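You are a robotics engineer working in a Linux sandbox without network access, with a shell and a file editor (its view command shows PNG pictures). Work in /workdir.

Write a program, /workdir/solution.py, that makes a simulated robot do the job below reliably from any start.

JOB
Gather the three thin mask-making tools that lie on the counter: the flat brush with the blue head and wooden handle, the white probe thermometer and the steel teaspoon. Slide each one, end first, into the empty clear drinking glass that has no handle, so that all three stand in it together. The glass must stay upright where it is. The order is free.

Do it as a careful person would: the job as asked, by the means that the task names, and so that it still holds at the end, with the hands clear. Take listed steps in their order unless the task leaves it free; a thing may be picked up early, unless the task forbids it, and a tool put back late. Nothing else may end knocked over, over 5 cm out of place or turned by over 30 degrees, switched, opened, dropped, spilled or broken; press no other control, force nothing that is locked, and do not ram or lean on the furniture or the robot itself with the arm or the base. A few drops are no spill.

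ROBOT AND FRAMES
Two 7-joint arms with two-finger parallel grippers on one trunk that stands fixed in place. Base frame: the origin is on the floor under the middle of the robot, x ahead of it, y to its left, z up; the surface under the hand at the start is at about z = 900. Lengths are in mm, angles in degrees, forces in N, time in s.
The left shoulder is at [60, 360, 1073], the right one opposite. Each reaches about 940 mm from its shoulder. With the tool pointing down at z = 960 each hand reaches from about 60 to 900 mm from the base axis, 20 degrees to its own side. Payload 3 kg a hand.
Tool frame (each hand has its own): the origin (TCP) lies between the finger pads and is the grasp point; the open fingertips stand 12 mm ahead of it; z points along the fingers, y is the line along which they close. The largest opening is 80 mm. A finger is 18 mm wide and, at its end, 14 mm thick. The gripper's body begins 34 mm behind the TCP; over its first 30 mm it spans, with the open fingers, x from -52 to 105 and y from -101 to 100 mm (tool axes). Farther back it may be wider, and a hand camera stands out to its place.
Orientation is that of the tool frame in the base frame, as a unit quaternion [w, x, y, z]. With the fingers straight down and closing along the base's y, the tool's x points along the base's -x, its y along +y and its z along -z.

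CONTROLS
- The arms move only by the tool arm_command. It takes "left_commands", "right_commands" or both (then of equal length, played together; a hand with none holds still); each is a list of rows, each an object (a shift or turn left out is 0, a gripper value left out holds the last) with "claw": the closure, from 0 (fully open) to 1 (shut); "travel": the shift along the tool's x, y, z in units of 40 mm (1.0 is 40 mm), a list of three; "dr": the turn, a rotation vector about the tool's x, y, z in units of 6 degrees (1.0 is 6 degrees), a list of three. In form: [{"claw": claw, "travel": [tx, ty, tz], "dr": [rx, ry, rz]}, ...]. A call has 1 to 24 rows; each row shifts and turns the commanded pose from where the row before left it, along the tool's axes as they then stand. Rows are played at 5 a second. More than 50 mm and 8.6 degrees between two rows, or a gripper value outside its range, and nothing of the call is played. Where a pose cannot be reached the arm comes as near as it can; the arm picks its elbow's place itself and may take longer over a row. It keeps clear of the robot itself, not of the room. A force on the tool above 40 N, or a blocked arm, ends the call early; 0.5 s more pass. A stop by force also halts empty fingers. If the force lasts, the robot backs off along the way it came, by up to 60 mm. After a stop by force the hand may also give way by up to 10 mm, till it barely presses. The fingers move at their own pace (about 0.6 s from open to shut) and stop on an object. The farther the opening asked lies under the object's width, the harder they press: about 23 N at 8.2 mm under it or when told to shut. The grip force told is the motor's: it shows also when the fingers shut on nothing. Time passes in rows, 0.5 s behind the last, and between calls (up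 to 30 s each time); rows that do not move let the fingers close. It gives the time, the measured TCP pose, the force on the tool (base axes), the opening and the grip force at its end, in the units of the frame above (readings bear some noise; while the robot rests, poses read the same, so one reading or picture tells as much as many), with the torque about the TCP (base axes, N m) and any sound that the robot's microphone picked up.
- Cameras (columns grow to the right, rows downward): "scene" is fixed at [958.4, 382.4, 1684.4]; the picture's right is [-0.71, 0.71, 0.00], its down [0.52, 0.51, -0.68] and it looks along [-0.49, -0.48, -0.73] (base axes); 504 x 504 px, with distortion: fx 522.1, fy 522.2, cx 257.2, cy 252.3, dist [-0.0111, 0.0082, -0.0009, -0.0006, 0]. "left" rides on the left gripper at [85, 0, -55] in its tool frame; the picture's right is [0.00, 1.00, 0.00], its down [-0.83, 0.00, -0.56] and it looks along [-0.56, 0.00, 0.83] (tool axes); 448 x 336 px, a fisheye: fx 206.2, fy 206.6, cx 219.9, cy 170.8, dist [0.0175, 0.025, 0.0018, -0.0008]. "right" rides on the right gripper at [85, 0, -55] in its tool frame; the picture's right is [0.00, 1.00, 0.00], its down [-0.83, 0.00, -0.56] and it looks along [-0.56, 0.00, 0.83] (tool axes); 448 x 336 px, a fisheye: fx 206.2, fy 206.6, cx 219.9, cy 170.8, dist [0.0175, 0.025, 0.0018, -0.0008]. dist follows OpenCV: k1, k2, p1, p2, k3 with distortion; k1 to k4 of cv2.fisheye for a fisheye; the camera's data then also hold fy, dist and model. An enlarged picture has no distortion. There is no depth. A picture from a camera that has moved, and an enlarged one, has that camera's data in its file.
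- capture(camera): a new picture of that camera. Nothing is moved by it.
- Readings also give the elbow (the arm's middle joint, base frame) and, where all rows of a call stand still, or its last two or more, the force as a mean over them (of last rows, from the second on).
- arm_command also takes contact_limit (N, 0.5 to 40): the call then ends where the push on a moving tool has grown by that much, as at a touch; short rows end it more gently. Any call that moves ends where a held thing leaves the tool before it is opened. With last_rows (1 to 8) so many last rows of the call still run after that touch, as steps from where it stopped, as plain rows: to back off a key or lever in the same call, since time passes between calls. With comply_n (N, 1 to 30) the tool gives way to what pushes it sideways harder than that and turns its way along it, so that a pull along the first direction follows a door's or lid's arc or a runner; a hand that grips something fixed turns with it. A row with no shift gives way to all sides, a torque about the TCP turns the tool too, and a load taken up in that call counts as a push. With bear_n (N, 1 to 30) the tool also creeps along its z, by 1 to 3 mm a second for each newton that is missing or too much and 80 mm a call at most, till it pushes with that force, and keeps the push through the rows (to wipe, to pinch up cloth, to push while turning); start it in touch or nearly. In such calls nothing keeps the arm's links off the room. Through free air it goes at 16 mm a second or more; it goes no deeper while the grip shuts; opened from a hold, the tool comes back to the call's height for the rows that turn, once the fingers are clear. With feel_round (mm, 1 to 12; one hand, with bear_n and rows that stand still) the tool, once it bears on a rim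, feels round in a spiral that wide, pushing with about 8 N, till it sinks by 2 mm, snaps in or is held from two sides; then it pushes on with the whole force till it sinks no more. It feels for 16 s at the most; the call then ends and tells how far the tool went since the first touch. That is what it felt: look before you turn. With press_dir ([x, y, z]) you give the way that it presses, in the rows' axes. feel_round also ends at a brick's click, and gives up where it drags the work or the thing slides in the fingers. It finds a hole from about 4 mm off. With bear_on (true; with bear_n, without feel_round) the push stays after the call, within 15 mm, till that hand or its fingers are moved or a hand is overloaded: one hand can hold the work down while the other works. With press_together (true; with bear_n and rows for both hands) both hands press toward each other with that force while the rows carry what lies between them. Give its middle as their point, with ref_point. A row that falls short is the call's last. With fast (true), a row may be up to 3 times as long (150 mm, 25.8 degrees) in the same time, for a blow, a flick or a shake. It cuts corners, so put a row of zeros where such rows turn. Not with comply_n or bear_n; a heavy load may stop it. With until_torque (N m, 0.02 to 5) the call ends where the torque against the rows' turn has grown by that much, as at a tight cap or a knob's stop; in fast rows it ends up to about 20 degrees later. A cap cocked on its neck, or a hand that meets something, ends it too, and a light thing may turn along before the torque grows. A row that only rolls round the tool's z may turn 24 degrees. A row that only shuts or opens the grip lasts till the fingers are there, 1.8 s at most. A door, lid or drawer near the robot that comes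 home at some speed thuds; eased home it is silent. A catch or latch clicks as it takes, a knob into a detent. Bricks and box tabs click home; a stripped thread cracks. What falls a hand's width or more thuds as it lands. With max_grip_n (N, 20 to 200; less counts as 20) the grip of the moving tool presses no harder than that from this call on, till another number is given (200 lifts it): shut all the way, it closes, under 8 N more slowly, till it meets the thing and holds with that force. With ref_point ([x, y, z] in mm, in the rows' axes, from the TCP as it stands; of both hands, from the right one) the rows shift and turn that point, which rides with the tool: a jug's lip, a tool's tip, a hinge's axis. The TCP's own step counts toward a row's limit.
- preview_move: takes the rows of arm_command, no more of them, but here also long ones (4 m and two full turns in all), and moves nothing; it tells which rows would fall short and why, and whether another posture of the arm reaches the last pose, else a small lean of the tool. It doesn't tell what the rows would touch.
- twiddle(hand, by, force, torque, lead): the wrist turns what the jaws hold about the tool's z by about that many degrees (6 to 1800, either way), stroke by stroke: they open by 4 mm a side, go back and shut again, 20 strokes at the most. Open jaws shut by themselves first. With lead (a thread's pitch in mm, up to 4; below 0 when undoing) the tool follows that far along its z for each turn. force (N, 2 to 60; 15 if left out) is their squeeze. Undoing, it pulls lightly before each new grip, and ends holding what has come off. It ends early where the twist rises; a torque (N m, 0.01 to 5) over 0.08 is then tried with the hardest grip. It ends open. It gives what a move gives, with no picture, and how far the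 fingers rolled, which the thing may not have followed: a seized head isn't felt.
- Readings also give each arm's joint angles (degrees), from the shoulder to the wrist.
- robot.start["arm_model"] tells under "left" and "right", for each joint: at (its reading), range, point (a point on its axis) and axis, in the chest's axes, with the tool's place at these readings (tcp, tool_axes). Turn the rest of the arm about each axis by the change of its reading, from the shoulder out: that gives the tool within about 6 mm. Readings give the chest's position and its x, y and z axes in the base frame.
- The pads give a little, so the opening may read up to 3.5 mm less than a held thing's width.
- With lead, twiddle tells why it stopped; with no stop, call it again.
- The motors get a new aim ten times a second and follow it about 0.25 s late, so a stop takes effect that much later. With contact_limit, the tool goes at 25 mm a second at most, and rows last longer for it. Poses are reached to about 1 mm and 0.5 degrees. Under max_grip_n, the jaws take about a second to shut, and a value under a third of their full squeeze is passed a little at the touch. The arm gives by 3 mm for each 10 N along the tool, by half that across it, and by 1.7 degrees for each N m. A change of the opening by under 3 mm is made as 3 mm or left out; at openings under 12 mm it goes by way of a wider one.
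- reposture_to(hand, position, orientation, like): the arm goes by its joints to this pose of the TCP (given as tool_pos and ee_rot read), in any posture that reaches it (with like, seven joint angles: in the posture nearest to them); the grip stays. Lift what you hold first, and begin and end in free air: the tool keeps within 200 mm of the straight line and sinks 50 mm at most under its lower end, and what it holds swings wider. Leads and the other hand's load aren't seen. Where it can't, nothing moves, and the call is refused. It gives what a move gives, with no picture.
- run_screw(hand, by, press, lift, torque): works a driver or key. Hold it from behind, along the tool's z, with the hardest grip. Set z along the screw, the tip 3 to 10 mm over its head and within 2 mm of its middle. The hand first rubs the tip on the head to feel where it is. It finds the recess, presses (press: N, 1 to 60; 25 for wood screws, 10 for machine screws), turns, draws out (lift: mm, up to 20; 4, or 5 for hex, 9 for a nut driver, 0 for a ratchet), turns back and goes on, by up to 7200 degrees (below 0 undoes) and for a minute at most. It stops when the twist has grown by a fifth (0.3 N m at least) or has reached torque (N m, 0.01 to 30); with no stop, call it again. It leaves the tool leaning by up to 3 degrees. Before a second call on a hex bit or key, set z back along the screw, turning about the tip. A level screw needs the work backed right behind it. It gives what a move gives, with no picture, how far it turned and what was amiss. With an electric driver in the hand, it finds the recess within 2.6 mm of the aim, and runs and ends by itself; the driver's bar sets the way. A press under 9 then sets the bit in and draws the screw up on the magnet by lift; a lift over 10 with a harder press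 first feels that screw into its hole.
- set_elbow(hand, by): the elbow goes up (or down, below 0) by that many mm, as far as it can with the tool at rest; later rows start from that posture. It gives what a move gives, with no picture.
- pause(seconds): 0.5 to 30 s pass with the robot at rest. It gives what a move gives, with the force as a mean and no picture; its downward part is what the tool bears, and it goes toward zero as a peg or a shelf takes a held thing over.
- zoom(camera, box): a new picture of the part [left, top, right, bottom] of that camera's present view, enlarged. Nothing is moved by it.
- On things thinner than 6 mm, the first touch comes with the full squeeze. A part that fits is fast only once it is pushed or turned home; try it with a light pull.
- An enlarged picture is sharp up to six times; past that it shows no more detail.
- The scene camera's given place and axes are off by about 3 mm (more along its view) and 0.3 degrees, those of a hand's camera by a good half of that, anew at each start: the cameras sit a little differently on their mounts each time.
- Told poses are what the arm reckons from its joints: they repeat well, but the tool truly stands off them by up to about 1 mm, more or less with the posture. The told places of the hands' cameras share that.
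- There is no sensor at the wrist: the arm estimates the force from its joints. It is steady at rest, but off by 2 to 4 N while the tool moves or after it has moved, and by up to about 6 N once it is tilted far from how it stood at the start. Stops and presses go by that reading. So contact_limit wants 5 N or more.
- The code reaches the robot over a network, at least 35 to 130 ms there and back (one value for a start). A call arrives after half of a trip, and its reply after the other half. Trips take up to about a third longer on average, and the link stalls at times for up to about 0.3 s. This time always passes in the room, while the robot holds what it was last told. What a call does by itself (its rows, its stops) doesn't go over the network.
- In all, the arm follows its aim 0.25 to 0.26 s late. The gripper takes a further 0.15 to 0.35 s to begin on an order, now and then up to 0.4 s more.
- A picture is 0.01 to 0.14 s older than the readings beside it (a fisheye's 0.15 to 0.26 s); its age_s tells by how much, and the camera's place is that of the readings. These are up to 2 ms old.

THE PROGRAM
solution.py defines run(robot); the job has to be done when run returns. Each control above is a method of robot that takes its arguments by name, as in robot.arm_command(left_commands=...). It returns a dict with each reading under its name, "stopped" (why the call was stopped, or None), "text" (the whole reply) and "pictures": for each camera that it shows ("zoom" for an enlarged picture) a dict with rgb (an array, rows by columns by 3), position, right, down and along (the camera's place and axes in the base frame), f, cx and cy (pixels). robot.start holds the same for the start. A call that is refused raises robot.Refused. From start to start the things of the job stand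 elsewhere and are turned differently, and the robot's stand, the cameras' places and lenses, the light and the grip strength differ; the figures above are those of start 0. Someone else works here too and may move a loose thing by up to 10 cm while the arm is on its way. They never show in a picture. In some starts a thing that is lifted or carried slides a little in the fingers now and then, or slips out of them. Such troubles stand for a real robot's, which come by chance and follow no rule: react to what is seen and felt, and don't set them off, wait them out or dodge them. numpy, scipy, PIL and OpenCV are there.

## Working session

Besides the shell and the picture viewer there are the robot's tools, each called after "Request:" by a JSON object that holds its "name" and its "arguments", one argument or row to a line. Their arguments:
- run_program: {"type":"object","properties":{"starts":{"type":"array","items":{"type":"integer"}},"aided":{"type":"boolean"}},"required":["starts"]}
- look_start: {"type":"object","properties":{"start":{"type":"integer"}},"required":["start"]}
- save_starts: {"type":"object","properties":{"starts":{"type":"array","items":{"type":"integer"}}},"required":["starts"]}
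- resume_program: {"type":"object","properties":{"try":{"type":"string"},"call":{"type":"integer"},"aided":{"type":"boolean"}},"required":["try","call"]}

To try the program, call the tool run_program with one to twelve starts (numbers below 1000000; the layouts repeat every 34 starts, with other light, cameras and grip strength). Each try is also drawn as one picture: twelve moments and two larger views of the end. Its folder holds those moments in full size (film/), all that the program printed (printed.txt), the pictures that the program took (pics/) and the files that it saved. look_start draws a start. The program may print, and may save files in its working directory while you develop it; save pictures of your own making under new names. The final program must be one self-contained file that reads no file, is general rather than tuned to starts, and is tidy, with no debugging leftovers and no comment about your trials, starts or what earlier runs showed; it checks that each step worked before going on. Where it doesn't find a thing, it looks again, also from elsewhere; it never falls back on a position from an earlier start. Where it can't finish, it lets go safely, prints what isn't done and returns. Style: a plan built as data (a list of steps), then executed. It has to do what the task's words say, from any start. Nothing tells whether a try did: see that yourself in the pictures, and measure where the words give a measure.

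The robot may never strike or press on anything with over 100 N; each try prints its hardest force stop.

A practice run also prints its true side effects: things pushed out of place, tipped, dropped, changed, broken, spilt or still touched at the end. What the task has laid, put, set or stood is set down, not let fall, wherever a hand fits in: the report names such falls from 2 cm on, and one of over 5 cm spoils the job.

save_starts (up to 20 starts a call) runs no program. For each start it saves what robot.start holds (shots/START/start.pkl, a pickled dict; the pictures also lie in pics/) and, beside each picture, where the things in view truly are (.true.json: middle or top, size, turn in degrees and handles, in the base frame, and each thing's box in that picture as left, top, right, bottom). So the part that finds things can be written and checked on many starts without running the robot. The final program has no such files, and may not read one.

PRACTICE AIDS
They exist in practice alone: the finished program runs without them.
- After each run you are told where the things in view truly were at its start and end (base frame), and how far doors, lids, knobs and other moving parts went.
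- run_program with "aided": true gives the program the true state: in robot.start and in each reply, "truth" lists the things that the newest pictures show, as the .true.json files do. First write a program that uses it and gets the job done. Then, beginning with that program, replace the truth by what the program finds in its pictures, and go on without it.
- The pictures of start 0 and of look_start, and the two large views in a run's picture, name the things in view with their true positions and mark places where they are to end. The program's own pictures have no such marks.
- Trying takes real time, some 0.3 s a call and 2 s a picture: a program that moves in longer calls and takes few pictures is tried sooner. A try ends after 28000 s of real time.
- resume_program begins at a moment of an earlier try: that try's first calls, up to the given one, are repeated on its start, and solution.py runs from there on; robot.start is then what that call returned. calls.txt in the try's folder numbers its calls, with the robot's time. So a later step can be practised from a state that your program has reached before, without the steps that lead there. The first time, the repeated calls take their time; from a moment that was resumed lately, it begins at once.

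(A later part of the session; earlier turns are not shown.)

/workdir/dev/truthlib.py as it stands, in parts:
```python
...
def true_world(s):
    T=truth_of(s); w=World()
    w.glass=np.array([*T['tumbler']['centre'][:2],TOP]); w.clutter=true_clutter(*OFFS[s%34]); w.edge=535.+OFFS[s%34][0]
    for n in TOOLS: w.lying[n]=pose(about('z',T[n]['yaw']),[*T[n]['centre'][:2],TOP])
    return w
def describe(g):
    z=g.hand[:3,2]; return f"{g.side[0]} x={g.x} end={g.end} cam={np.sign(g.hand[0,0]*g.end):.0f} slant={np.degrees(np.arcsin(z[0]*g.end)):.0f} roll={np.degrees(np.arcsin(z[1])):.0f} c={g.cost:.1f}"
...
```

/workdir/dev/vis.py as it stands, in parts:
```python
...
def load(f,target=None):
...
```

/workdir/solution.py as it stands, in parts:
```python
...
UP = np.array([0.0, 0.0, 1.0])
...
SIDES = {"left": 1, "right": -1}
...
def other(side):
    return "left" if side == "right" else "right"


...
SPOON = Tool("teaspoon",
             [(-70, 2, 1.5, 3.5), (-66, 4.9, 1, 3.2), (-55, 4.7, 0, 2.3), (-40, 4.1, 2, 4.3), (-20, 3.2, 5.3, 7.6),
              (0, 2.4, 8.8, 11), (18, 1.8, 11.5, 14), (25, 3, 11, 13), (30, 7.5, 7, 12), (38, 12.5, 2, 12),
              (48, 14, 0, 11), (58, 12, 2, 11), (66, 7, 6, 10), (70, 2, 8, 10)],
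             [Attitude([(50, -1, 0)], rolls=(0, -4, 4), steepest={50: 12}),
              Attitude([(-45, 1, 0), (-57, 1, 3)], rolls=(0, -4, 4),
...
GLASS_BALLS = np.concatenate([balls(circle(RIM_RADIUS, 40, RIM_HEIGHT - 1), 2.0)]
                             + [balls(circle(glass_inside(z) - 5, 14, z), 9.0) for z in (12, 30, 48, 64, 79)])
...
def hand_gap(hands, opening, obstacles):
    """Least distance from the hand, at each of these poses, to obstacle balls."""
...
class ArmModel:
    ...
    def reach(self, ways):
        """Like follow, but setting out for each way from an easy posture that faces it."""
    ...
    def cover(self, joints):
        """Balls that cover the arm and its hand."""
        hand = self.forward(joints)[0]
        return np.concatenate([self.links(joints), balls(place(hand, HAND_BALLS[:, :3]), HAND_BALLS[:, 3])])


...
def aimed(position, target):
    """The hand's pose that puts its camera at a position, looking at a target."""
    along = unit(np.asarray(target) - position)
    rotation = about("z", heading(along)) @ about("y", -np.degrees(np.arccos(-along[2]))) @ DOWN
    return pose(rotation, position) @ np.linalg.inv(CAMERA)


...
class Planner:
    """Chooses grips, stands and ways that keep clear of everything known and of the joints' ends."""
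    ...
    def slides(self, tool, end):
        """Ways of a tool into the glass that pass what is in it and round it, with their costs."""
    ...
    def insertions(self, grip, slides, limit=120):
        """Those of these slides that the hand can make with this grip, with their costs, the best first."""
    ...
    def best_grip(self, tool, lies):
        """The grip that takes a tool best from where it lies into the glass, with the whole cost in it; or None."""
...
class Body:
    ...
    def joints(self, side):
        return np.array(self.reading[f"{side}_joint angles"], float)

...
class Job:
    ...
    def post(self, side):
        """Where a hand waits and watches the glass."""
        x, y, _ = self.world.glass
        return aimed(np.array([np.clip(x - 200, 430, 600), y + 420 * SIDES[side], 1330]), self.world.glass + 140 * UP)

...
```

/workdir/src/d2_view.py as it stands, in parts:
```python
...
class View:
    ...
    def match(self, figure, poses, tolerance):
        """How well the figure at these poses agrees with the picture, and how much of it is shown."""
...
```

```bash
cd /workdir && cat runs/039_start73/solution.py | tail -40; cat dev/t33.py
```

```text
        way = refined(np.concatenate([self.hand(side)[None], np.reshape(way, (-1, 4, 4))]), step / 8, angle / 8)
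        steps = np.linalg.inv(way[:-1]) @ way[1:]
        progress = np.cumsum(np.maximum(length(steps[:, :3, 3]) / step, length(turn_of(steps[:, :3, :3])) / angle))
        count = int(np.ceil(progress[-1] + 0.01))
        marks = np.searchsorted(progress, np.arange(1, count) / count * progress[-1]) + 1
        way = way[[0, *marks, -1]]
        for first in range(0, count, 24):
            part = np.concatenate([self.hand(side)[None], way[first + 1:first + 25]])
            rows = [{"travel": (row[:3, 3] / 40).tolist(), "dr": (turn_of(row[:3, :3]) / 6).tolist()}
                    for row in np.linalg.inv(part[:-1]) @ part[1:]]
            stopped = self.call("arm_command", **{f"{side}_commands": rows}, **options)["stopped"]
            if stopped:
                return stopped
            off = np.linalg.inv(self.hand(side)) @ part[-1]
            if length(off[:3, 3]) > 8 or length(turn_of(off[:3, :3])) > 4:
                return "the arm fell short"
        return None

    def open_to(self, side, width):
        self.call("arm_command", **{f"{side}_commands": [{"claw": float(np.clip(1 - width / 80, 0, 1))}]})

    def reposture(self, side, goal, joints):
        """Go to a pose in the posture nearest to these joint angles, if the arm finds a way."""
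        x, y, z, w = Rotation.from_matrix(goal[:3, :3]).as_quat().tolist()
        with suppress(Trouble):
            self.call("reposture_to", hand=side, position=goal[:3, 3].tolist(), orientation=[w, x, y, z],
                      like=joints.tolist())

np.set_printoptions(precision=1,suppress=True,linewidth=200)
def run(robot):
    body=Body(robot); side='left'; r=body.call('pause',seconds=0.5); H0=body.hand(side); print('hand',H0[:3,3],'x',H0[:3,0]*10,'z',H0[:3,2]*10)
    def log(what,stop=None):
        T={t['name']:t for t in robot.zoom(camera=side,box=[100,50,340,290]).get('truth') or []}; t=T.get('teaspoon'); H=body.hand(side)
        print(what,body.reading['time_s'],'w',body.opening(side),'F',body.reading[side+'_gripper_force'],t and ((np.array(t['centre'])-H[:3,3])@H[:3,:3],t['yaw'],t['tilt']),stop and stop[:60])
    log('first')
    for i in range(2): body.call('pause',seconds=4); log('pause')
    for i in range(5):
        for d in (-30,20):
            s=body.move(side,shifted(H0,d*UP),step=12); log(f'move{d}',s)
            if s: return
from vis import *
np.set_printoptions(precision=0,suppress=True,linewidth=200)
N=Counter()
for r in sorted(glob.glob('/workdir/runs/01[5-9]_start*')+glob.glob('/workdir/runs/02[0138]_start*')+glob.glob('/workdir/runs/030_start*')):
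    prev=None; out=[]
    for f in sorted(glob.glob(r+'/log*_straddled.pkl')+glob.glob(r+'/log*_look_at_held.pkl')):
        d=pickle.load(open(f,'rb')); side,x,end,gh=d['grip']; H=d['hands'][side]; tool=TOOLS[d['tool']]; t=d['truth'][tool.name]
        at=H@np.linalg.inv(gh); P=true_pose(t,at); loc=(np.linalg.inv(P)@H)   # hand in the tool's axes
        cur=np.array([loc[0,3],loc[2,3],np.degrees(np.arcsin(loc[0,2]))])
        if d['kind']!='straddled' and prev is not None:
            dlt=cur-prev[0]; N[tool.name[:5],prev[1]]+=1
            if abs(dlt[0])>3.5 or abs(dlt[1])>4.5: out.append(f"{tool.name[0].upper()}{x:.0f}{'L' if prev[1]=='straddled' else 'C'}{dlt}")
        prev=cur,d['kind']
    if out: print(r[-11:],' '.join(out))
print(N)
```

```bash
cd /workdir && python3 - <<'E'
import glob,re
for f in sorted(glob.glob('runs/0[0-3]*/printed.txt')):
    L=[l.strip() for l in open(f) if l.strip()]
    out=[];tool=None;stage=None;n=0;t0=0;desc=''
    for l in L:
        m=re.match(r'(\d+) \d\d+ (straddled|look_at_held|glass_unmoved|inspect_glass)\s*(True|False)?\s*(teasp|flat|probe)?',l)
        if m:
            if m[2]=='straddled' and m[3]=='True': tool=m[4];stage='lift';n+=1;t0=int(m[1]);desc=''
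            elif m[2]=='look_at_held':
                stage='carry' if stage=='lift' else 'over'; d=re.search(r'x=\S+ end=\S+ cam=\S+ slant=\S+',l); desc=d[0] if d else ''
        m=re.match(r'(\d+)\s+(STOP )?stopped in row (\d+) \((\w+) hand\): the held',l)
        if m: out.append(f"#{n} {tool} {stage} r{m[3]} +{int(m[1])-t0}s {desc}")
    if out: print(f[5:-12],'grasps',n,' | '.join(out))
E
```

```text
015_start38 grasps 5 #2 flat lift r4 +4s  | #4 probe lift r4 +4s 
016_start47 grasps 4 #2 flat lift r4 +5s 
016_start49 grasps 6 #2 teasp carry r6 +14s x=50 end=-1 cam=1 slant=1 | #3 teasp carry r5 +18s x=50 end=-1 cam=1 slant=-0 | #6 teasp carry r1 +37s x=-25 end=1 cam=-1 slant=60
016_start50 grasps 4 #1 teasp carry r9 +19s x=50 end=-1 cam=1 slant=1
019_start52 grasps 6 #1 teasp carry r14 +11s x=50 end=-1 cam=1 slant=1 | #2 teasp carry r6 +37s x=-12 end=1 cam=-1 slant=12 | #5 probe carry r5 +9s x=-60 end=1 cam=-1 slant=20
020_start54 grasps 4 #1 teasp lift r4 +5s 
020_start55 grasps 4 #2 flat lift r4 +3s 
020_start57 grasps 4 #1 teasp carry r4 +10s x=50 end=-1 cam=1 slant=-1
021_start59 grasps 5 #2 flat carry r6 +12s x=53 end=-1 cam=1 slant=30 | #3 flat lift r4 +4s 
021_start60 grasps 4 #1 teasp lift r4 +4s 
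021_start62 grasps 6 #1 teasp carry r8 +9s x=50 end=-1 cam=-1 slant=10 | #2 teasp carry r22 +12s x=50 end=-1 cam=1 slant=-1 | #4 flat lift r4 +4s 
023_start62 grasps 16 #4 flat lift r4 +4s  | #12 teasp carry r2 +15s x=50 end=1 cam=1 slant=-0 | #13 teasp lift r4 +3s 
028_start62 grasps 12 #8 teasp carry r5 +36s x=-28 end=1 cam=1 slant=61 | #9 teasp carry r22 +39s x=-28 end=1 cam=-1 slant=12 | #10 teasp carry r15 +28s x=50 end=-1 cam=-1 slant=8 | #12 teasp carry r17 +27s x=50 end=-1 cam=-1 slant=0
030_start62 grasps 5 #1 teasp carry r7 +11s x=50 end=-1 cam=1 slant=12 | #2 teasp lift r4 +4s 
```

```bash
cd /workdir/dev && export OMP_NUM_THREADS=1 OPENBLAS_NUM_THREADS=1 && ls && cat vis.py | head -20 && timeout 500 python3 t33.py; tail -22 ../runs/036_start62/solution.py; cat ../runs/036_start62/printed.txt | head -20
```

```text
a.txt
b.txt
base0.py
base28.txt
ed.py
ends.py
fake_eyes.py
final_v1.py
g_try.py
g_try2.py
geo.py
last.py
log.sh
m_left_0.png
m_left_1.png
m_left_2.png
m_right_0.png
m_right_1.png
m_right_2.png
m_scene_0.png
m_scene_1.png
m_scene_2.png
mk.sh
mk_aided.sh
mm.py
mont.py
new24.txt
new28.txt
none_2_70.pkl
none_3_50.pkl
none_3_70.pkl
o0.txt
o1.txt
o2.txt
old24.txt
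p28.py
rep.py
show.py
showlog.py
sol_aided_009.py
spy.py
src_bak1
src_bak2
summ.py
t1.py
t10.py
t11.py
t12.py
t13.py
t14.py
t15.py
t16.py
t17.py
t18.py
t19.py
t2.py
t20.py
t21.py
t22.py
t23.py
t24.py
t25.py
t26.py
t27.py
t28.py
t29.py
t3.py
t30.py
t31.py
t32.py
t33.py
t4.py
t5.py
t6.py
t7.py
t8.py
t9.py
truthlib.py
two.pkl
v.png
v0.png
v1.png
v2.png
vis.py
wrap.py
x_drag.py
x_hold.py
import sys,glob,pickle,time
src=''.join(open('/workdir/src/'+f).read() for f in sorted(__import__('os').listdir('/workdir/src')) if f.endswith('.py'))+open('/workdir/dev/truthlib.py').read()
exec(compile(src,'sol','exec'))
def load(f,target=None):
    d=pickle.load(open(f,'rb')); vs=[]
    for c,p,sh,*rest in d['views']:
        if p['rgb'].ndim<3: p['rgb']=cv2.imdecode(p['rgb'],1)
        if rest: tg=rest[0]
        else:
            pos,al=np.array(p['position']),np.array(p['along'])
            if d['kind']=='survey': tg=pos+al*(TOP-pos[2])/min(al[2],-0.3)
            elif d['kind']=='glass': tg=d['world']['glass']+60*UP
            elif d['kind']=='hover': tg=d['world']['lying'][d['tool']][:3,3]
            else: tg=(d['hand']@np.linalg.inv(d['grip'][2]))[:3,3]
        vs.append(View(c,p,sh,tg))
    d['V']=vs; d['s']=int(f.split('start')[1].split('/')[0])%34; return d
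def tpose(t): return pose(about('z',t['yaw']),[*t['centre'][:2],TOP])
def draw(v,items,size=None,mask=True,label=''):
    im=np.ascontiguousarray(v.picture['rgb'][...,::-1]).copy()
    if mask:
015_start38 F53C[ 5. -0. -2.]
015_start40 F53C[ 4.  0. -3.]
016_start49 T-25L[12. 46. -0.]
016_start50 F53C[ 4.  0. -4.] P-60C[-0.  7. -2.]
018_start49 T-57L[ -3. -20.  11.] T-57C[ 1.  9. 10.]
019_start43 P-60C[-7. -0.  2.]
019_start52 T-12L[-1. -8.  6.]
020_start54 T-57L[-1. -8.  4.] P-60L[ 10.  35. -13.] P-60C[-14. -28.  26.]
020_start57 T-57L[-0. -8.  4.]
021_start60 T-57L[-1. -8.  4.]
023_start62 P-80L[ 3. 15. -4.] P-80C[ -4. -14.   9.] P-80C[ -2. -10.   6.] P-60C[-2.  6. -0.]
028_start62 T-28L[ 20.  32. -26.]
030_start62 T-57L[ -3. -22.  15.]
Counter({('teasp', 'straddled'): 53, ('probe', 'look_at_held'): 41, ('teasp', 'look_at_held'): 38, ('flat ', 'look_at_held'): 37, ('flat ', 'straddled'): 36, ('probe', 'straddled'): 36})
def run(robot):
    m=robot.start
    print(m["time_s"],m["left_tool_pos"],m["left_gripper_width"],m["stopped"])
    robot.pause(seconds=1)
89.5 [676.2, 145.3, 1003.6] 0.0 stopped in row 8 (left hand): the held thing left the tool; the commanded pose is now the measured one
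```

```bash
cd /workdir && sed -n 420,900p solution.py
```

```text
    def robot_shape(self):
        return {side: (self.body.hand(side), self.body.opening(side), arm.links(self.body.joints(side)))
                for side, arm in self.arms.items()}

    def shoot(self, camera, centre, radius):
        """A view of a ball round this centre, as far as the camera has it in sight; None where it has not."""
        lens = dict(self.lenses[camera])
        if camera in SIDES:
            mount = self.body.hand(camera) @ CAMERA
            lens.update(position=mount[:3, 3], right=mount[:3, 1], down=-mount[:3, 0], along=mount[:3, 2])
        size = np.array(lens["rgb"].shape[1::-1])
        half = min(lens["f"] * np.arctan(radius / length(centre - lens["position"])), 0.45 * size.min())
        middle = project(lens, centre)
        if (middle < -0.6 * half).any() or (middle > size + 0.6 * half).any():
            return None
        middle = np.clip(middle, half + 1, size - half - 1)
        box = [int(value) for value in (*(middle - half), *(middle + half))]
        picture = self.body.call("zoom", camera=camera, box=box)["pictures"]["zoom"]
        return View(camera, picture, self.robot_shape(), centre)

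    def views(self, cameras, centres, radius):
        shots = (self.shoot(camera, np.asarray(centre, float), radius) for camera in cameras for centre in centres)
        return [view for view in shots if view is not None]


# ---------------------------------------------------------------- what a picture shows

EDGE_BINS = 8
# Ranges of log(red / green), log(blue / green) and log brightness against the counter's,
# and the width of the surroundings from which a spot of the colour stands out.
COLOURS = {"wood": ((0.13, 0.40), (-0.60, -0.23), (-1.5, 0.2), 150),
           "blue": ((-0.42, -0.07), (0.17, 0.70), (-1.8, 0.0), 120),
           "red": ((0.33, 2.00), (-0.25, 0.10), (-1.8, 0.2), 40),
           "yellow": ((-0.06, 0.09), (-0.60, -0.25), (-0.7, 0.3), 300),
           "display": ((-0.20, -0.04), (-0.20, -0.02), (-1.6, 0.2), 60),
           "cream": ((-0.06, 0.08), (-0.14, -0.03), (-0.8, 0.4), 70),
           "steel": ((-0.06, 0.07), (-0.22, 0.04), (-1.6, -0.3), 70),
           "grey": ((-0.08, 0.10), (-0.28, 0.08), (-4.0, 2.0), 0),
           "glint": (None, None, None, 70),
           "lone glint": (None, None, None, 70),
           "black": ((-0.10, 0.10), (-0.12, 0.12), (-4.0, -0.85), 300),
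           "pale": ((-0.05, 0.06), (-0.10, 0.06), (-0.55, 1.0), 60),
           "counter": ((-0.06, 0.07), (-0.11, 0.07), (-0.85, 1.0), 0)}


def blurred(image, sigma):
    return cv2.GaussianBlur(image, (0, 0), sigma)


def percent(shares):
    return np.rint(100 * shares).astype(np.int8)


def robot_depth(picture, shape, stride):
    """How far off the robot is along the ray of every few pixels; infinite where it is not in the way."""
    rows, columns = (np.arange(stride / 2, size + stride / 2, stride) for size in picture["rgb"].shape[:2])
    x, y = np.meshgrid((columns - picture["cx"]) / picture["f"], (rows - picture["cy"]) / picture["f"])
    rays = unit(np.stack([x, y, np.ones_like(x)], -1) @ np.array([picture["right"], picture["down"], picture["along"]]))
    depth = np.full(x.shape, np.inf)
    for hand, opening, links in shape.values():
        eye, local = (picture["position"] - hand[:3, 3]) @ hand[:3, :3], rays @ hand[:3, :3] + 1e-9
        fingers = [(np.array(box) + [0, opening / 2, 0]) * [1, sign, 1] for box in FINGER_BOXES for sign in (1, -1)]
        for box in fingers + HAND_BOXES:
            first, second = ((np.array(corner) - eye) / local for corner in box)
            enters, leaves = np.minimum(first, second).max(-1), np.maximum(first, second).min(-1)
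            depth = np.where((0 < enters) & (enters < leaves), np.minimum(depth, enters), depth)
        for *centre, radius in links:
            offset = np.array(centre) - picture["position"]
            along = rays @ offset
            hits = (along > 0) & (offset @ offset - along ** 2 < radius ** 2)
            depth = np.where(hits, np.minimum(depth, along), depth)
    return depth


class View:
    """An enlarged picture, worked up into edges and colours that a figure can be held against."""
    STRIDE = 4

    def __init__(self, camera, picture, robot_shape, target):
        self.camera = camera
        self.eye = np.array(picture["position"], float)         # the camera's place as told
        self.picture = dict(picture, position=self.eye)
        self.scale = picture["f"] / length(target - self.eye)   # pixels to the mm
        self.hidden_beyond = robot_depth(self.picture, robot_shape, self.STRIDE)
        logs = np.log(blurred(picture["rgb"].astype(np.float32), 0.8) + 10)
        self.tones = np.dstack([logs[..., [0, 2]] - logs[..., [1]], logs.mean(-1)])
        bright = self.tones[..., 2] >= np.percentile(self.tones[..., 2], 60)
        grey = bright & (np.abs(self.tones[..., :2]).max(-1) < 0.2)
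        self.tones -= np.median(self.tones[grey if grey.any() else bright], axis=0)
        self.edge_gaps = self.find_edges(blurred(logs, 0.6))
        self.maps = {}

    @staticmethod
    def find_edges(logs):
        """For faint, plain and strong edges, and for each direction: how many quarter pixels off the nearest one is."""
        dx, dy = (cv2.Sobel(logs, cv2.CV_32F, *order) / 8 for order in ((1, 0), (0, 1)))
        channel = np.hypot(dx, dy).argmax(-1)[..., None]
        dx, dy = (np.take_along_axis(part, channel, -1)[..., 0] for part in (dx, dy))
        direction = np.arctan2(dx, -dy) / np.pi * EDGE_BINS
        faint = float(np.clip(4 * np.percentile(np.hypot(dx, dy), 35), 0.008, 0.02))
        slopes, gaps = [(4000 * part).astype(np.int16) for part in (dx, dy)], []
        for level in (faint, 0.035, 0.07):
            edges = cv2.Canny(*slopes, 2800 * level, 5600 * level, L2gradient=True) > 0
            offs = (np.abs((direction - i + EDGE_BINS / 2) % EDGE_BINS - EDGE_BINS / 2) for i in range(EDGE_BINS))
            distances = (cv2.distanceTransform(np.uint8(~edges | (off >= 1)), cv2.DIST_L2, 3) for off in offs)
            gaps.append([np.uint8(4 * distance.clip(0, 63) + 0.5) for distance in distances])
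        return gaps

    def edges(self, tolerance):
        """For each direction: by how many percent each pixel is nearer to an edge than those round it."""
        if tolerance not in self.maps:
            reach = max(2.0, tolerance * self.scale)
            nearness = np.clip(1 - np.arange(256, dtype=np.float32) / (4 * reach), 0, 1) / len(self.edge_gaps)
            layers = (sum(cv2.LUT(gaps, nearness) for gaps in levels) for levels in zip(*self.edge_gaps))
            size = (int(8 * reach) | 1,) * 2
            self.maps[tolerance] = np.array([percent(layer - 0.8 * cv2.blur(layer, size)) for layer in layers])
        return self.maps[tolerance]

    def square(self, width):
        return np.ones((int(width * self.scale) | 1,) * 2, np.uint8)

    def amount(self, colour):
        """How much of this colour there is at each pixel; glint is the play of light and dark on bright metal."""
        if colour == "glint":
            light, sigma = self.tones[..., 2], max(1.2, 1.2 * self.scale)
            return np.clip(blurred(np.abs(light - blurred(light, sigma)), sigma) / 0.09, 0, 1) * self.amount("grey")
        if colour == "lone glint":
            bare = cv2.morphologyEx(self.amount("counter"), cv2.MORPH_CLOSE, self.square(34))
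            return self.amount("glint") * cv2.erode(bare, self.square(9))
        low, high = np.array(COLOURS[colour][:3], np.float32).T
        inside = np.minimum(self.tones - low, high - self.tones) / np.float32([0.05, 0.07, 0.2])
        return np.clip(inside + 0.5, 0, 1).prod(-1)

    def spots(self, colour, tolerance):
        """How many percent more of this colour there is at each pixel than round it."""
        if (colour, tolerance) not in self.maps:
            amount = self.amount(colour)
            round_it = cv2.blur(amount, self.square(COLOURS[colour][3]).shape)
            self.maps[colour, tolerance] = percent(blurred(amount, max(0.5, tolerance * self.scale / 3)) - round_it)
        return self.maps[colour, tolerance]

    def blank_out(self, cover):
        """Leave the part of the picture that these balls take up out of all further matches."""
        for pixel, radius in zip(project(self.picture, cover[:, :3]), (cover[:, 3] + 3) * self.scale):
            cv2.circle(self.hidden_beyond, np.int32(pixel / self.STRIDE).tolist(), round(radius / self.STRIDE), 0, -1)

    def locate(self, points):
        """The rows and columns of points, and whether the picture shows them."""
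        return self.index(project(self.picture, points), length(points - self.picture["position"]))

    def index(self, pixels, distance):
        height, width = self.tones.shape[:2]
        inside = np.clip(pixels, 0, np.float32([width - 1, height - 1]))
        columns, rows = np.moveaxis(np.rint(inside).astype(np.int32), -1, 0)
        unhidden = distance < self.hidden_beyond[rows // self.STRIDE, columns // self.STRIDE] + 3
        return rows, columns, (inside == pixels).all(-1) & unhidden

    def match(self, figure, poses, tolerance):
        """How well the figure at these poses agrees with the picture, and how much of it is shown."""
        eye = self.picture["position"]
        nodes = place(poses, figure.nodes(np.einsum("ni,nij->nj", eye - poses[:, :3, 3], poses[:, :3, :3])))
        pixels, distance = project(self.picture, nodes), length(nodes - eye)
        first, second = figure.links
        span = pixels[:, second] - pixels[:, first]
        rows, columns, shown = self.index(pixels[:, first] + span / 2, distance[:, first])
        direction = np.rint(np.arctan2(span[..., 1], span[..., 0]) / np.pi * EDGE_BINS).astype(np.int32) % EDGE_BINS
        weights = figure.weights * np.minimum(length(span) * distance[:, first] / self.picture["f"], figure.lengths)
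        whole = 0.8 * weights.clip(0).sum(1, keepdims=True) + 0.2 * figure.weights.clip(0) @ figure.lengths
        weights = shown * weights / whole
        weights *= 1 - sum(max(share, 0) for _, _, share in figure.patches)
        agreement, coverage = (weights * self.edges(tolerance)[direction, rows, columns]).sum(1), weights.clip(0).sum(1)
        for colour, points, share in figure.patches:
            rows, columns, shown = self.locate(place(poses, points))
            agreement += share * (shown * self.spots(colour, tolerance)[rows, columns]).mean(1)
            coverage += max(share, 0) * shown.mean(1)
        return agreement / 100, coverage

# ---------------------------------------------------------------- what the things look like

def ring(radius, height, count=36):
    points = circle(radius, count, height)
    return np.concatenate([points, points[:1]])


def patch(xs, ys, z):
    return np.array(list(product(xs, ys, [z])), float)


class Figure:
    """A body along an axis, with lines drawn on it and patches of colour.

    The body's sections have middles and two half axes each; roundness 1 makes them ellipses, 0 rectangles.
    Lines come with their weights (below 0 where no edge should run), and patches as a colour, points and their
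    share in the whole match.
    """

    def __init__(self, axis, middles, half_axes, roundness, weights, lines=(), patches=()):
        self.axis, self.middles, self.half_axes, self.roundness = np.array(axis, float), middles, half_axes, roundness
        self.drawn = np.concatenate([line for line, _ in lines] + [np.zeros((0, 3))])
        self.patches = patches
        runs = [np.broadcast_to(weights, len(middles))] * 2 + [np.full(len(line), weight) for line, weight in lines]
        ends = np.cumsum([len(run) for run in runs]) - 1
        first = np.setdiff1d(np.arange(ends[-1]), ends)
        self.links, self.weights = (first, first + 1), np.concatenate(runs)[first]
        face_on = self.nodes(1e4 * unit(np.cross(self.axis, half_axes[0, len(middles) // 2]))[None])[0]
        self.lengths = length(face_on[first + 1] - face_on[first])

    def nodes(self, eyes):
        """The outline as seen from these places, then the drawn lines."""
        across = np.cross(self.axis, eyes)
        reach = np.einsum("ni,aki->nak", unit(across), self.half_axes)
        size = (np.abs(reach) ** (1 + self.roundness)).sum(1, keepdims=True) ** (1 / (1 + self.roundness)) + 1e-6
        offsets = np.einsum("nak,aki->nki", np.sign(reach) * (np.abs(reach) / size) ** self.roundness, self.half_axes)
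        drawn = np.broadcast_to(self.drawn, (len(eyes),) + self.drawn.shape)
        return np.concatenate([self.middles + offsets, self.middles - offsets, drawn], 1)


def tool_figure(tool, stress, lines, patches):
    """The outline of a tool counts by stress, a table of x and weight."""
    x, width, bottom, top = tool.sections.T
    profile = np.stack([x, width, (top - bottom) / 2, (top + bottom) / 2], -1)
    caps = profile[[0, -1]] * [1, 0, 0, 1]
    x, width, thickness, height = resampled([caps[0], *profile, caps[1]], 5.5).T
    half_axes = np.array([np.outer(width, [0, 1, 0]), np.outer(thickness, UP)])
    return Figure((1, 0, 0), np.stack([x, 0 * x, height], -1), half_axes, 0.55, np.interp(x, *zip(*stress)),
                  [(resampled(line, 5.5), weight) for line, weight in lines], patches)


def vessel_figure(foot, mouth, weight, lines, patches=()):
    """An upright round vessel; foot and mouth are a radius and a height each."""
    radii, heights = np.linspace(foot, mouth, 10).T
    half_axes = np.array([np.outer(radii, axis) for axis in np.eye(3)[:2]])
    return Figure(UP, np.outer(heights, UP), half_axes, 1, weight, lines, patches)


BOWL = ring(1, 0, 24) * [-22, 14, 0] + [48, 0, 11]
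HOLLOW = np.concatenate([(BOWL[::2] - BOWL.mean(0)) * size + BOWL.mean(0) - 2 * UP for size in (0.4, 0.8)])
FIGURES = {
    SPOON.name: tool_figure(
        SPOON, [(-65, 1.5), (-30, 1), (22, 1), (28, 0.4)], [(BOWL, 1.3), ([(-105, 0, 2), (-77, 0, 2)], -3)],
        [("glint", HOLLOW, 0.2),
         ("glint", BOWL[3:-3] + 6 * unit(BOWL[3:-3] - BOWL.mean(0)) - 2 * UP, -0.12),
         ("steel", np.concatenate([patch((36, 60), (-5, 5), 7), patch((44, 52), (-9, -3, 3, 9), 7)]), 0.08),
         ("steel", np.concatenate([SPOON.spine(np.linspace(-64, -10, 6)) + [0, y, 0] for y in (-2.5, 2.5)]), 0.12)]),
    BRUSH.name: tool_figure(
        BRUSH, [(0, 1)], [([(46, -13, 7), (46, 13, 7)], 1.5)],
        [("blue", patch((51, 65, 80, 97), (-12, 0, 12), 6), 0.25),
         ("wood", np.concatenate([patch(np.linspace(-85, 40, 10), (-4, 4), 5), patch([-100], [0], 5)]), 0.25)]),
    THERMOMETER.name: tool_figure(
        THERMOMETER, [(0, 1)], [([(-23, -6, 9), (-23, 6, 9)], 1.5), ([(105, 0, 7), (133, 0, 7)], -2)],
        [("red", patch((-20, -17, -14), (-1.5, 1.5), 8), 0.18),
         ("cream", patch((-91, -83, -75, -38, -30), (-6, 0, 6), 8), 0.17),
         ("display", patch((-68, -57, -46), (-3, 3), 15), 0.04)])}
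GLASS_FIGURE = vessel_figure((34.5, 4), (38.8, 90), 0.35, [(ring(RIM_RADIUS, RIM_HEIGHT), 1)])
JUG_FIGURE = vessel_figure((53, 45), (63, 218), 0.6, [(ring(63, 220), 1)],
                           [("yellow", circle(30, 8, 70), 0.3), ("black", circle(35, 8, 18), 0.1)])
HANDLE_FIGURE = vessel_figure((53, 45), (63, 218), 0, [(JUG_HANDLE + [0, y, 0], 1) for y in (-5, 5)])
LID_FIGURE = vessel_figure((17, 25), (17, 44), 0.3, [(ring(68, 15), 1)],
                           [("black", np.concatenate([circle(52, 12, 17), circle(25, 6, 22)]), 0.5)])


def agreement(views, figure, poses, tolerance):
    """How well the figure at each pose agrees with all views, and how much of it they show, in whole views."""
    total = np.zeros((2, len(poses)))
    for view, first in product(views, range(0, len(poses), 1000)):
        total[:, first:first + 1000] += view.match(figure, poses[first:first + 1000], tolerance)
    return total


def support(views, figure, poses, tolerance):
    """Evidence for each pose: what is shown and agrees counts for it, what is shown and does not, against."""
    agreed, shown = agreement(views, figure, poses, tolerance)
    return agreed - 0.15 * shown


def quality(views, figure, at, tolerance=4):
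    """From 0 to 1: how well the views bear out one pose."""
    agreed, shown = agreement(views, figure, at[None], tolerance)[:, 0]
    return agreed / max(shown, 0.6)


def climb(score, start, spread, tolerances):
    """The parameters near start that score best, found with ever smaller tolerances."""
    draws = np.random.default_rng(0)
    best, scatter = np.array(start, float), np.diag(np.square(spread, dtype=float))
    for tolerance in tolerances:
        tries = np.vstack([best, draws.multivariate_normal(best, scatter, 40 * len(best))])
        elite = tries[np.argsort(-score(tries, tolerance))[:4 * len(best)]]
        best, scatter = elite[:len(best)].mean(0), 0.3 * scatter + 0.9 * np.cov(elite.T)
    return best


def peaks(values, places, count, apart):
    """The places with the highest values, no two nearer than apart."""
    values, found = values.astype(float), []
    while len(found) < count and values.max() > -np.inf:
        found.append(places[values.argmax()])
        values[length(places - found[-1]) < apart] = -np.inf
    return found


def fit(views, figure, posed, candidates, spread, doubt=lambda parameters: 0, keep=3):
    """The figure's best pose. Posed makes poses of parameters, and doubt tells how unlikely those are."""
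    def score(parameters, tolerance):
        return support(views, figure, posed(parameters), tolerance) - doubt(parameters)

    starts = peaks(score(candidates, 9), candidates / spread, keep, 3)
    ends = np.array([climb(score, start * spread, spread, (9, 6, 6, 4, 4, 3, 3)) for start in starts])
    return posed(ends)[score(ends, 4).argmax()]

# ---------------------------------------------------------------- finding things

# The most telling part of each tool: its colour, its x, its size, and how many likely spots are tried.
MARKS = {SPOON.name: ("lone glint", 48, 32, 16), BRUSH.name: ("blue", 75, 9, 8), THERMOMETER.name: ("red", -17, 9, 8)}


def on_counter(parameters):
    """Poses on the counter for rows of x, y and, if given, a turn."""
    x, y, *yaw = parameters.T
    return pose(about("z", yaw[0] if yaw else 0), np.stack([x, y, np.full_like(x, TOP)], -1))


def spots_round(centre, reach, step):
    return combinations(*(np.arange(middle - half, middle + half + 1, step) for middle, half in zip(centre, reach)))


def find_round(views, figure, centre, reach):
    """The pose of a round thing that stands within reach of the centre."""
    return fit(views, figure, on_counter, spots_round(centre, reach, 9), (4, 4), keep=3 if max(reach) > 20 else 1)


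def find_kitchenware(views, centre, reach):
    """Balls that cover the blender's jug and its lid, where they are seen."""
    lid, jug = (find_round(views, figure, centre, reach) for figure in (LID_FIGURE, JUG_FIGURE))
    turns = jug @ pose(about("z", np.arange(0, 360, 3.0)))
    jug = turns[support(views, HANDLE_FIGURE, turns, 6).argmax()]
    return np.concatenate([NOTHING] + [balls(place(at, cover[:, :3]), cover[:, 3]) for at, figure, cover
                                       in ((lid, LID_FIGURE, LID_BALLS), (jug, JUG_FIGURE, JUG_BALLS))
                                       if quality(views, figure, at) > 0.2])


def mark_of(tool, lies):
    return place(lies, np.array([[MARKS[tool.name][1], 0, 0]]))[0, :2]


def find_lying(views, tool, attitude, spots, expected=None):
    """The pose of a lying tool: its most telling part is sought among the spots, then the way that it points."""
    colour, x, size, count = MARKS[tool.name]
    strength, sightings = np.zeros((2, len(spots)))
    for view in views:
        rows, columns, shown = view.locate(np.insert(spots, 2, TOP + 8, 1))
        strength += shown * view.spots(colour, size)[rows, columns]
        sightings += shown
    marks = peaks(strength / (1 + sightings), spots, count, 14)
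    candidates = [(*spot, yaw) for spot in marks for yaw in range(0, 360, 4)]
    if expected is not None:
        candidates.append((*mark_of(tool, expected), heading(expected[:3, 0])))
    return fit(views, FIGURES[tool.name], lambda rows: on_counter(rows) @ shifted(attitude.lie, (-x, 0, 0)),
               np.array(candidates), (4, 4, 3), keep=6)


def find_between_fingers(views, grip, lies):
    """The pose of a tool that the open fingers stand round, if it has hardly moved."""
    pivot = pose(position=(grip.x, 0, 0))
    level = lies @ np.linalg.inv(grip.attitude.lie)

    def posed(rows):
        return level @ pivot @ shifted(on_counter(rows), -TOP * UP) @ np.linalg.inv(pivot) @ grip.attitude.lie

    candidates = combinations(range(-24, 25, 6), range(-16, 17, 4), range(-15, 16, 3))
    return fit(views, FIGURES[grip.tool.name], posed, candidates, (3, 2, 2),
               lambda rows: 0.03 * np.log1p(((rows / (5, 3, 3)) ** 2).sum(1)))


def find_standing(views, tool, glass, end, last=None):
    """The pose of a tool that stands in the glass on this end, by where its axis meets the floor and the mouth."""
    def posed(rows):
        foot = np.insert(rows[:, :2], 2, GLASS_FLOOR + 1 + rows[:, 5], 1)
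        axis = unit(np.insert(rows[:, 2:4], 2, GLASS_HEIGHT, 1) - foot)
        lean = turn(unit(np.cross(UP, axis)) * np.degrees(np.arccos(axis[:, 2:])))
        rotation = lean @ about("z", rows[:, 4]) @ about("y", 90 * end)
        return pose(rotation, glass + foot - rotation @ np.array([end * tool.half, 0, 6]))

    def doubt(rows):
        outside = np.maximum(length(rows[:, :2]) - 30, 0) + np.maximum(length(rows[:, 2:4]) - 35, 0)
        swung = 0 if last is None else length(posed(rows)[:, :3, 0] - last[:3, 0])
        return 0.01 * outside ** 2 + 0.001 * rows[:, 5] ** 2 + 0.05 * np.log1p((swung / 0.35) ** 2)

    feet = np.concatenate([circle(0, 1), circle(14, 6), circle(27, 13)])[:, :2]
    mouths = np.concatenate([circle(10, 6), circle(22, 16), circle(31, 30)])[:, :2]
    candidates = np.array([(*foot, *mouth, spin, 0) for foot, mouth, spin in product(feet, mouths, (0, 120, 240))])
    return fit(views, FIGURES[tool.name], posed, candidates, (5, 5, 3, 3, 35, 2), doubt, keep=5)


def find_held(views, grip, hand):
    """The pose of a tool in the fingers: it may have slid or swung between the pads, but little else."""
    loose = 7 if grip.tool is SPOON else 2
    usual = np.array([10, 1.5, 5, loose, 12, loose])

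    def posed(rows):
        return hand @ pose(turn(rows[:, 3:]), rows[:, :3]) @ np.linalg.inv(grip.hand)

    candidates = combinations(range(-28, 29, 7), [0], (-7, 0, 7), [0], range(-45, 46, 3), [0])
    return fit(views, FIGURES[grip.tool.name], posed, candidates, (3, 1, 2, loose / 2, 2, loose / 2),
               lambda rows: 0.03 * np.log1p(((rows / usual) ** 2).sum(1)) + 0.01 * (rows[:, 1] / usual[1]) ** 2)


def seen_as(views, colour, points):
    """Of each point: in how many views it has this colour, thin lines aside, and in how many it is shown."""
    counts = np.zeros((2,) + points.shape[:-1])
    for view in views:
        rows, columns, shown = view.locate(points)
        has = cv2.morphologyEx((view.amount(colour) > 0.5).astype(np.uint8), cv2.MORPH_OPEN, np.ones((3, 3)))
        counts += shown & (cv2.morphologyEx(has, cv2.MORPH_CLOSE, view.square(7))[rows, columns] > 0), shown
    return counts


def apart(rows, others, distance):
    """Those rows that lie farther than this from all the others, seen from above."""
    return rows[cKDTree(others[:, :2]).query(rows[:, :2])[0] > distance]


def find_edge(views):
    """The x of the counter's front edge."""
    xs = np.arange(400, 700, 3.0)
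    pale, shown = seen_as(views, "pale", combinations(xs, range(-450, 451, 25), [TOP]).reshape(len(xs), -1, 3)).sum(-1)
    return xs[np.cumsum(shown - 2 * pale).argmax()] + 7


def find_clutter(views, edge):
    """Balls that cover whatever stands on the counter: the room that no view shows the bare counter through."""
    step = 20.0
    axes = np.arange(edge + 25, edge + 520, step), np.arange(-700, 701, step), TOP + np.arange(step / 3, 220, step)
    points = combinations(*axes).reshape(*map(len, axes), 3)
    bare, shown = seen_as(views, "counter", points)
    filled = np.logical_and.accumulate(bare == 0, -1) & (shown[..., :1] > 0)
    surface = filled & ~ndimage.binary_erosion(filled, border_value=1)
    return balls(points[surface], 0.7 * step)


# ---------------------------------------------------------------- keeping track of the counter

# The quality that a sighting needs: of a thing that is expected there, of one that is sought, and of one in the glass.
LIKELY, SURE, CERTAIN = 0.18, 0.3, 0.34
PLAINEST_FIRST = (BRUSH, THERMOMETER, SPOON)


class Eyes:
    """Keeps the world up to date from pictures."""

    def __init__(self, cameras, world):
        self.cameras, self.world = cameras, world
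        self.errors = {}            # camera: where it stood, and by how much it misplaced the glass from there
        self.ends = {}              # tool's name: the end that led when it was last carried

    def corrected(self, views):
        for view in views:
            stood, error = self.errors.get(view.camera, (view.eye, 0))
            view.picture["position"] = view.eye - error * (length(view.eye - stood) < 30)
        return views

    def look(self, cameras, centre, radius):
        return self.corrected(self.cameras.views(cameras, [centre], radius))

    def place_glass(self, views, centre, reach):
        """Place the glass by all cameras, the hands' above all, and note each one's error. Tells if it is seen."""
        guess, sightings = find_round(views, GLASS_FIGURE, centre, reach), {}
        for camera in CAMERAS:
            own = [view for view in views if view.camera == camera]
            seen = find_round(own, GLASS_FIGURE, guess[:2, 3], (18, 18))
            if quality(own, GLASS_FIGURE, seen) > SURE:
                sightings[camera] = own[0].eye, seen[:3, 3] + own[0].eye - own[0].picture["position"]
        if len(sightings) < 2:
            return False
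        weights = [1 if camera in SIDES else 0.1 for camera in sightings]
        self.world.glass = np.average([seen for _, seen in sightings.values()], 0, weights)
        self.errors.update({camera: (eye, seen - self.world.glass) for camera, (eye, seen) in sightings.items()})
        self.corrected(views)
        return True

    def survey(self):
```

```bash
cd /workdir/dev && cat t28.py; echo ------; cat t31.py; echo ------; cat ed.py; echo -----; cat x_hold.py | head -5
```

```text
# third-tool insertion: best gap and cost over logged states with two standing.  usage: part nparts [patchfile]
from vis import *
np.set_printoptions(precision=0,suppress=True,linewidth=200)
if len(sys.argv)>3: exec(open(sys.argv[3]).read())
if not glob.glob('two.pkl'):
    out=[]
    for f in sorted(glob.glob('/workdir/runs/01[5-9]_start*/log*_inspect_glass.pkl')+glob.glob('/workdir/runs/02[013]_start*/log*_inspect_glass.pkl')):
        d=pickle.load(open(f,'rb')); w=d['after']
        if len(w['standing'])==2 and w['lying'] and not (out and out[-1][0].split('/')[3]==f.split('/')[3]): out.append((f,w,d['joints']))
    pickle.dump(out,open('two.pkl','wb'))
L=pickle.load(open('two.pkl','rb'))[int(sys.argv[1])::int(sys.argv[2])]
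for f,w,J in L:
    s=int(f.split('start')[1].split('/')[0]); w=World(**w); P=Planner(pickle.load(open(f'/workdir/shots/{s%34}/start.pkl','rb')),w)
    for side in SIDES: w.idle_arm[other(side)]=P.arms[side].cover(J[side]); P.joints[side]=J[side]
    name=list(w.lying)[0]; tool=TOOLS[name]; t0=time.process_time(); g=P.best_grip(tool,w.lying[name]); t=time.process_time()-t0
    row=f'{f.split("/")[3]} {name[:5]} '
    for end in (-1,1): ways,c=P.slides(tool,end); row+=f' n{len(ways):5d} c{c.min(initial=99):3.0f}'
    if g:
        sl=P.insertions(g,P.slides(tool,g.end))[0][1]; inm=np.concatenate([TOOLS[n].at(at) for n,at in w.standing.items()])
        row+=f'  x{g.x:.0f} cost {g.cost:.0f} gap {ball_gap(tool.at(sl),inm).min():.0f} lean {np.degrees(np.arccos(abs(sl[-1,2,0]))):.0f}'
    print(row,f't{t:.0f}',flush=True)
------
# drops right beside the glass: grip, shift or drag?   usage: seed count
from vis import *
np.set_printoptions(precision=0,suppress=True,linewidth=200)
rng=np.random.default_rng(int(sys.argv[1])); R={}
fs=sorted(glob.glob('/workdir/runs/01[5-9]_start*/log*_inspect_glass.pkl')+glob.glob('/workdir/runs/02[01]_start*/log*_inspect_glass.pkl'))
fs=[f for f in fs if int(f.split('/log')[1][:2])<20]
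for i in range(int(sys.argv[2])):
    while True:
        f=fs[rng.integers(len(fs))]; d=pickle.load(open(f,'rb')); s=int(f.split('start')[1].split('/')[0])%34; w=World(**d['after'])
        if w.lying: break
    tool=[t for t in TOOLS.values() if t.name in w.lying][0]; P=Planner(pickle.load(open(f'/workdir/shots/{s}/start.pkl','rb')),w)
    for side in SIDES: w.idle_arm[other(side)]=P.arms[side].cover(d['joints'][side]); P.joints[side]=d['joints'][side]
    low=w.obstacles(tool=tool); low=low[low[:,2]-low[:,3]<TOP+20]
    while True:
        a,r=rng.uniform(0,6.283),rng.uniform(38,110); att=tool.attitudes[rng.integers(len(tool.attitudes))]
        lies=pose(about('z',rng.uniform(0,360)),w.glass+[r*np.cos(a),r*np.sin(a),0])@att.lie
        if r*np.cos(a)<50 and ball_gap(tool.at(lies)[None],low)[0]>0 and lies[0,3]>w.edge+20 and length(tool.at(lies)[:,:2]-w.glass[:2]).min()>37: break
    out=''
    for k in range(4):
        w.lying[tool.name]=lies
        if P.shifting_grip(tool,lies): out+='g'; break
        dr=P.best_drag(tool,lies)
        if dr is None: out+='-'; pickle.dump((s,vars(w),P.joints,tool.name),open(f'/workdir/dev/none_{sys.argv[1]}_{i}.pkl','wb')); break
        out+='d'; lies=shifted(lies,dr[2])
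    R.setdefault(tool.name[:5]+('F' if lies[2,2]<0 else ''),Counter())[out]+=1
for k,v in R.items(): print(k,dict(v))
print(round(time.process_time()),'s')
------
def edit(p,*pairs):
    p='/workdir/src/'+p; s=open(p).read()
    for a,b in pairs:
        assert s.count(a)==1,(p,a,s.count(a))
        s=s.replace(a,b)
    open(p,'w').write(s)
def cut(p,a,b,new):
    p='/workdir/src/'+p; s=open(p).read(); i=s.index(a); j=s.index(b,i); open(p,'w').write(s[:i]+new+s[j:])
-----

np.set_printoptions(precision=1,suppress=True,linewidth=200)
def run(robot):
    body=Body(robot); side='left'; r=body.call('pause',seconds=0.5); H0=body.hand(side); print('hand',H0[:3,3],'x',H0[:3,0]*10,'z',H0[:3,2]*10)
    def log(what,stop=None):
```

```bash
cd /workdir/dev && md5sum ../solution.py && export OMP_NUM_THREADS=1 OPENBLAS_NUM_THREADS=1 && cp -r ../src src_v1 && cat > t34.py <<'E'
# neck pinch on the true layouts.  usage: part nparts x
from vis import *
np.set_printoptions(precision=0,suppress=True,linewidth=200)
X=float(sys.argv[3])
if X: SPOON.attitudes[0].holds=[(X,-1,0)]
for s in range(34)[int(sys.argv[1])::int(sys.argv[2])]:
    w=true_world(s); st=pickle.load(open(f'/workdir/shots/{s}/start.pkl','rb')); P=Planner(st,w)
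    for side in SIDES:
        x,y,_=w.glass; post=aimed(np.array([np.clip(x-200,430,600),y+420*SIDES[side],1330]),w.glass+140*UP)
        J=P.arms[side].reach(post[None,None])[0][0,-1]; w.idle_arm[other(side)]=P.arms[side].cover(J); P.joints[side]=J
    t0=time.process_time(); g=P.best_grip(SPOON,w.lying[SPOON.name]); t=time.process_time()-t0
    if g is None: print(s,'none'); continue
    ins=P.insertions(g,P.slides(SPOON,g.end)); sl=ins[0][1]; H=sl@g.hand; gl=GLASS_BALLS+np.append(w.glass,0)
    print(s,describe(g),f'n {len(ins)} gapopen {hand_gap(H[-1:],g.opening,gl)[0]:.1f} gapway {hand_gap(H,g.width,gl).min():.1f} lean {np.degrees(np.arccos(abs(sl[-1,2,0]))):.0f} tilt {np.degrees(np.arccos(-H[-1,2,2])):.0f} tcp',H[-1,:3,3]-w.glass,f't{t:.0f}',flush=True)
E
(timeout 550 python3 t34.py 0 6 12 > a.txt &  timeout 550 python3 t34.py 0 6 0 > b.txt; wait); cat a.txt; echo; cat b.txt
```

```text
743b81a72b859d0af2d47665c66bd6e7  ../solution.py
0 none
6 none
12 none
18 none
24 none
30 none

0 l x=50 end=-1 cam=1 slant=10 roll=0 c=2.9 n 113 gapopen 21.5 gapway 18.3 lean 32 tilt 53 tcp [ 32.  30. 120.] t8
6 l x=50 end=-1 cam=-1 slant=10 roll=0 c=3.0 n 89 gapopen 20.3 gapway 18.3 lean 32 tilt 53 tcp [  2.  44. 120.] t3
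12 l x=50 end=-1 cam=1 slant=-0 roll=0 c=3.4 n 52 gapopen 18.7 gapway 14.0 lean 32 tilt 63 tcp [ 35.  11. 118.] t3
18 l x=50 end=-1 cam=1 slant=10 roll=0 c=2.7 n 79 gapopen 21.5 gapway 18.3 lean 32 tilt 53 tcp [ 43.   9. 120.] t5
24 l x=50 end=-1 cam=1 slant=10 roll=0 c=2.7 n 112 gapopen 21.5 gapway 18.3 lean 32 tilt 53 tcp [ 24.  37. 120.] t8
30 r x=50 end=-1 cam=1 slant=-0 roll=0 c=3.6 n 109 gapopen 18.7 gapway 14.3 lean 32 tilt 63 tcp [-20.  32. 118.] t7
```

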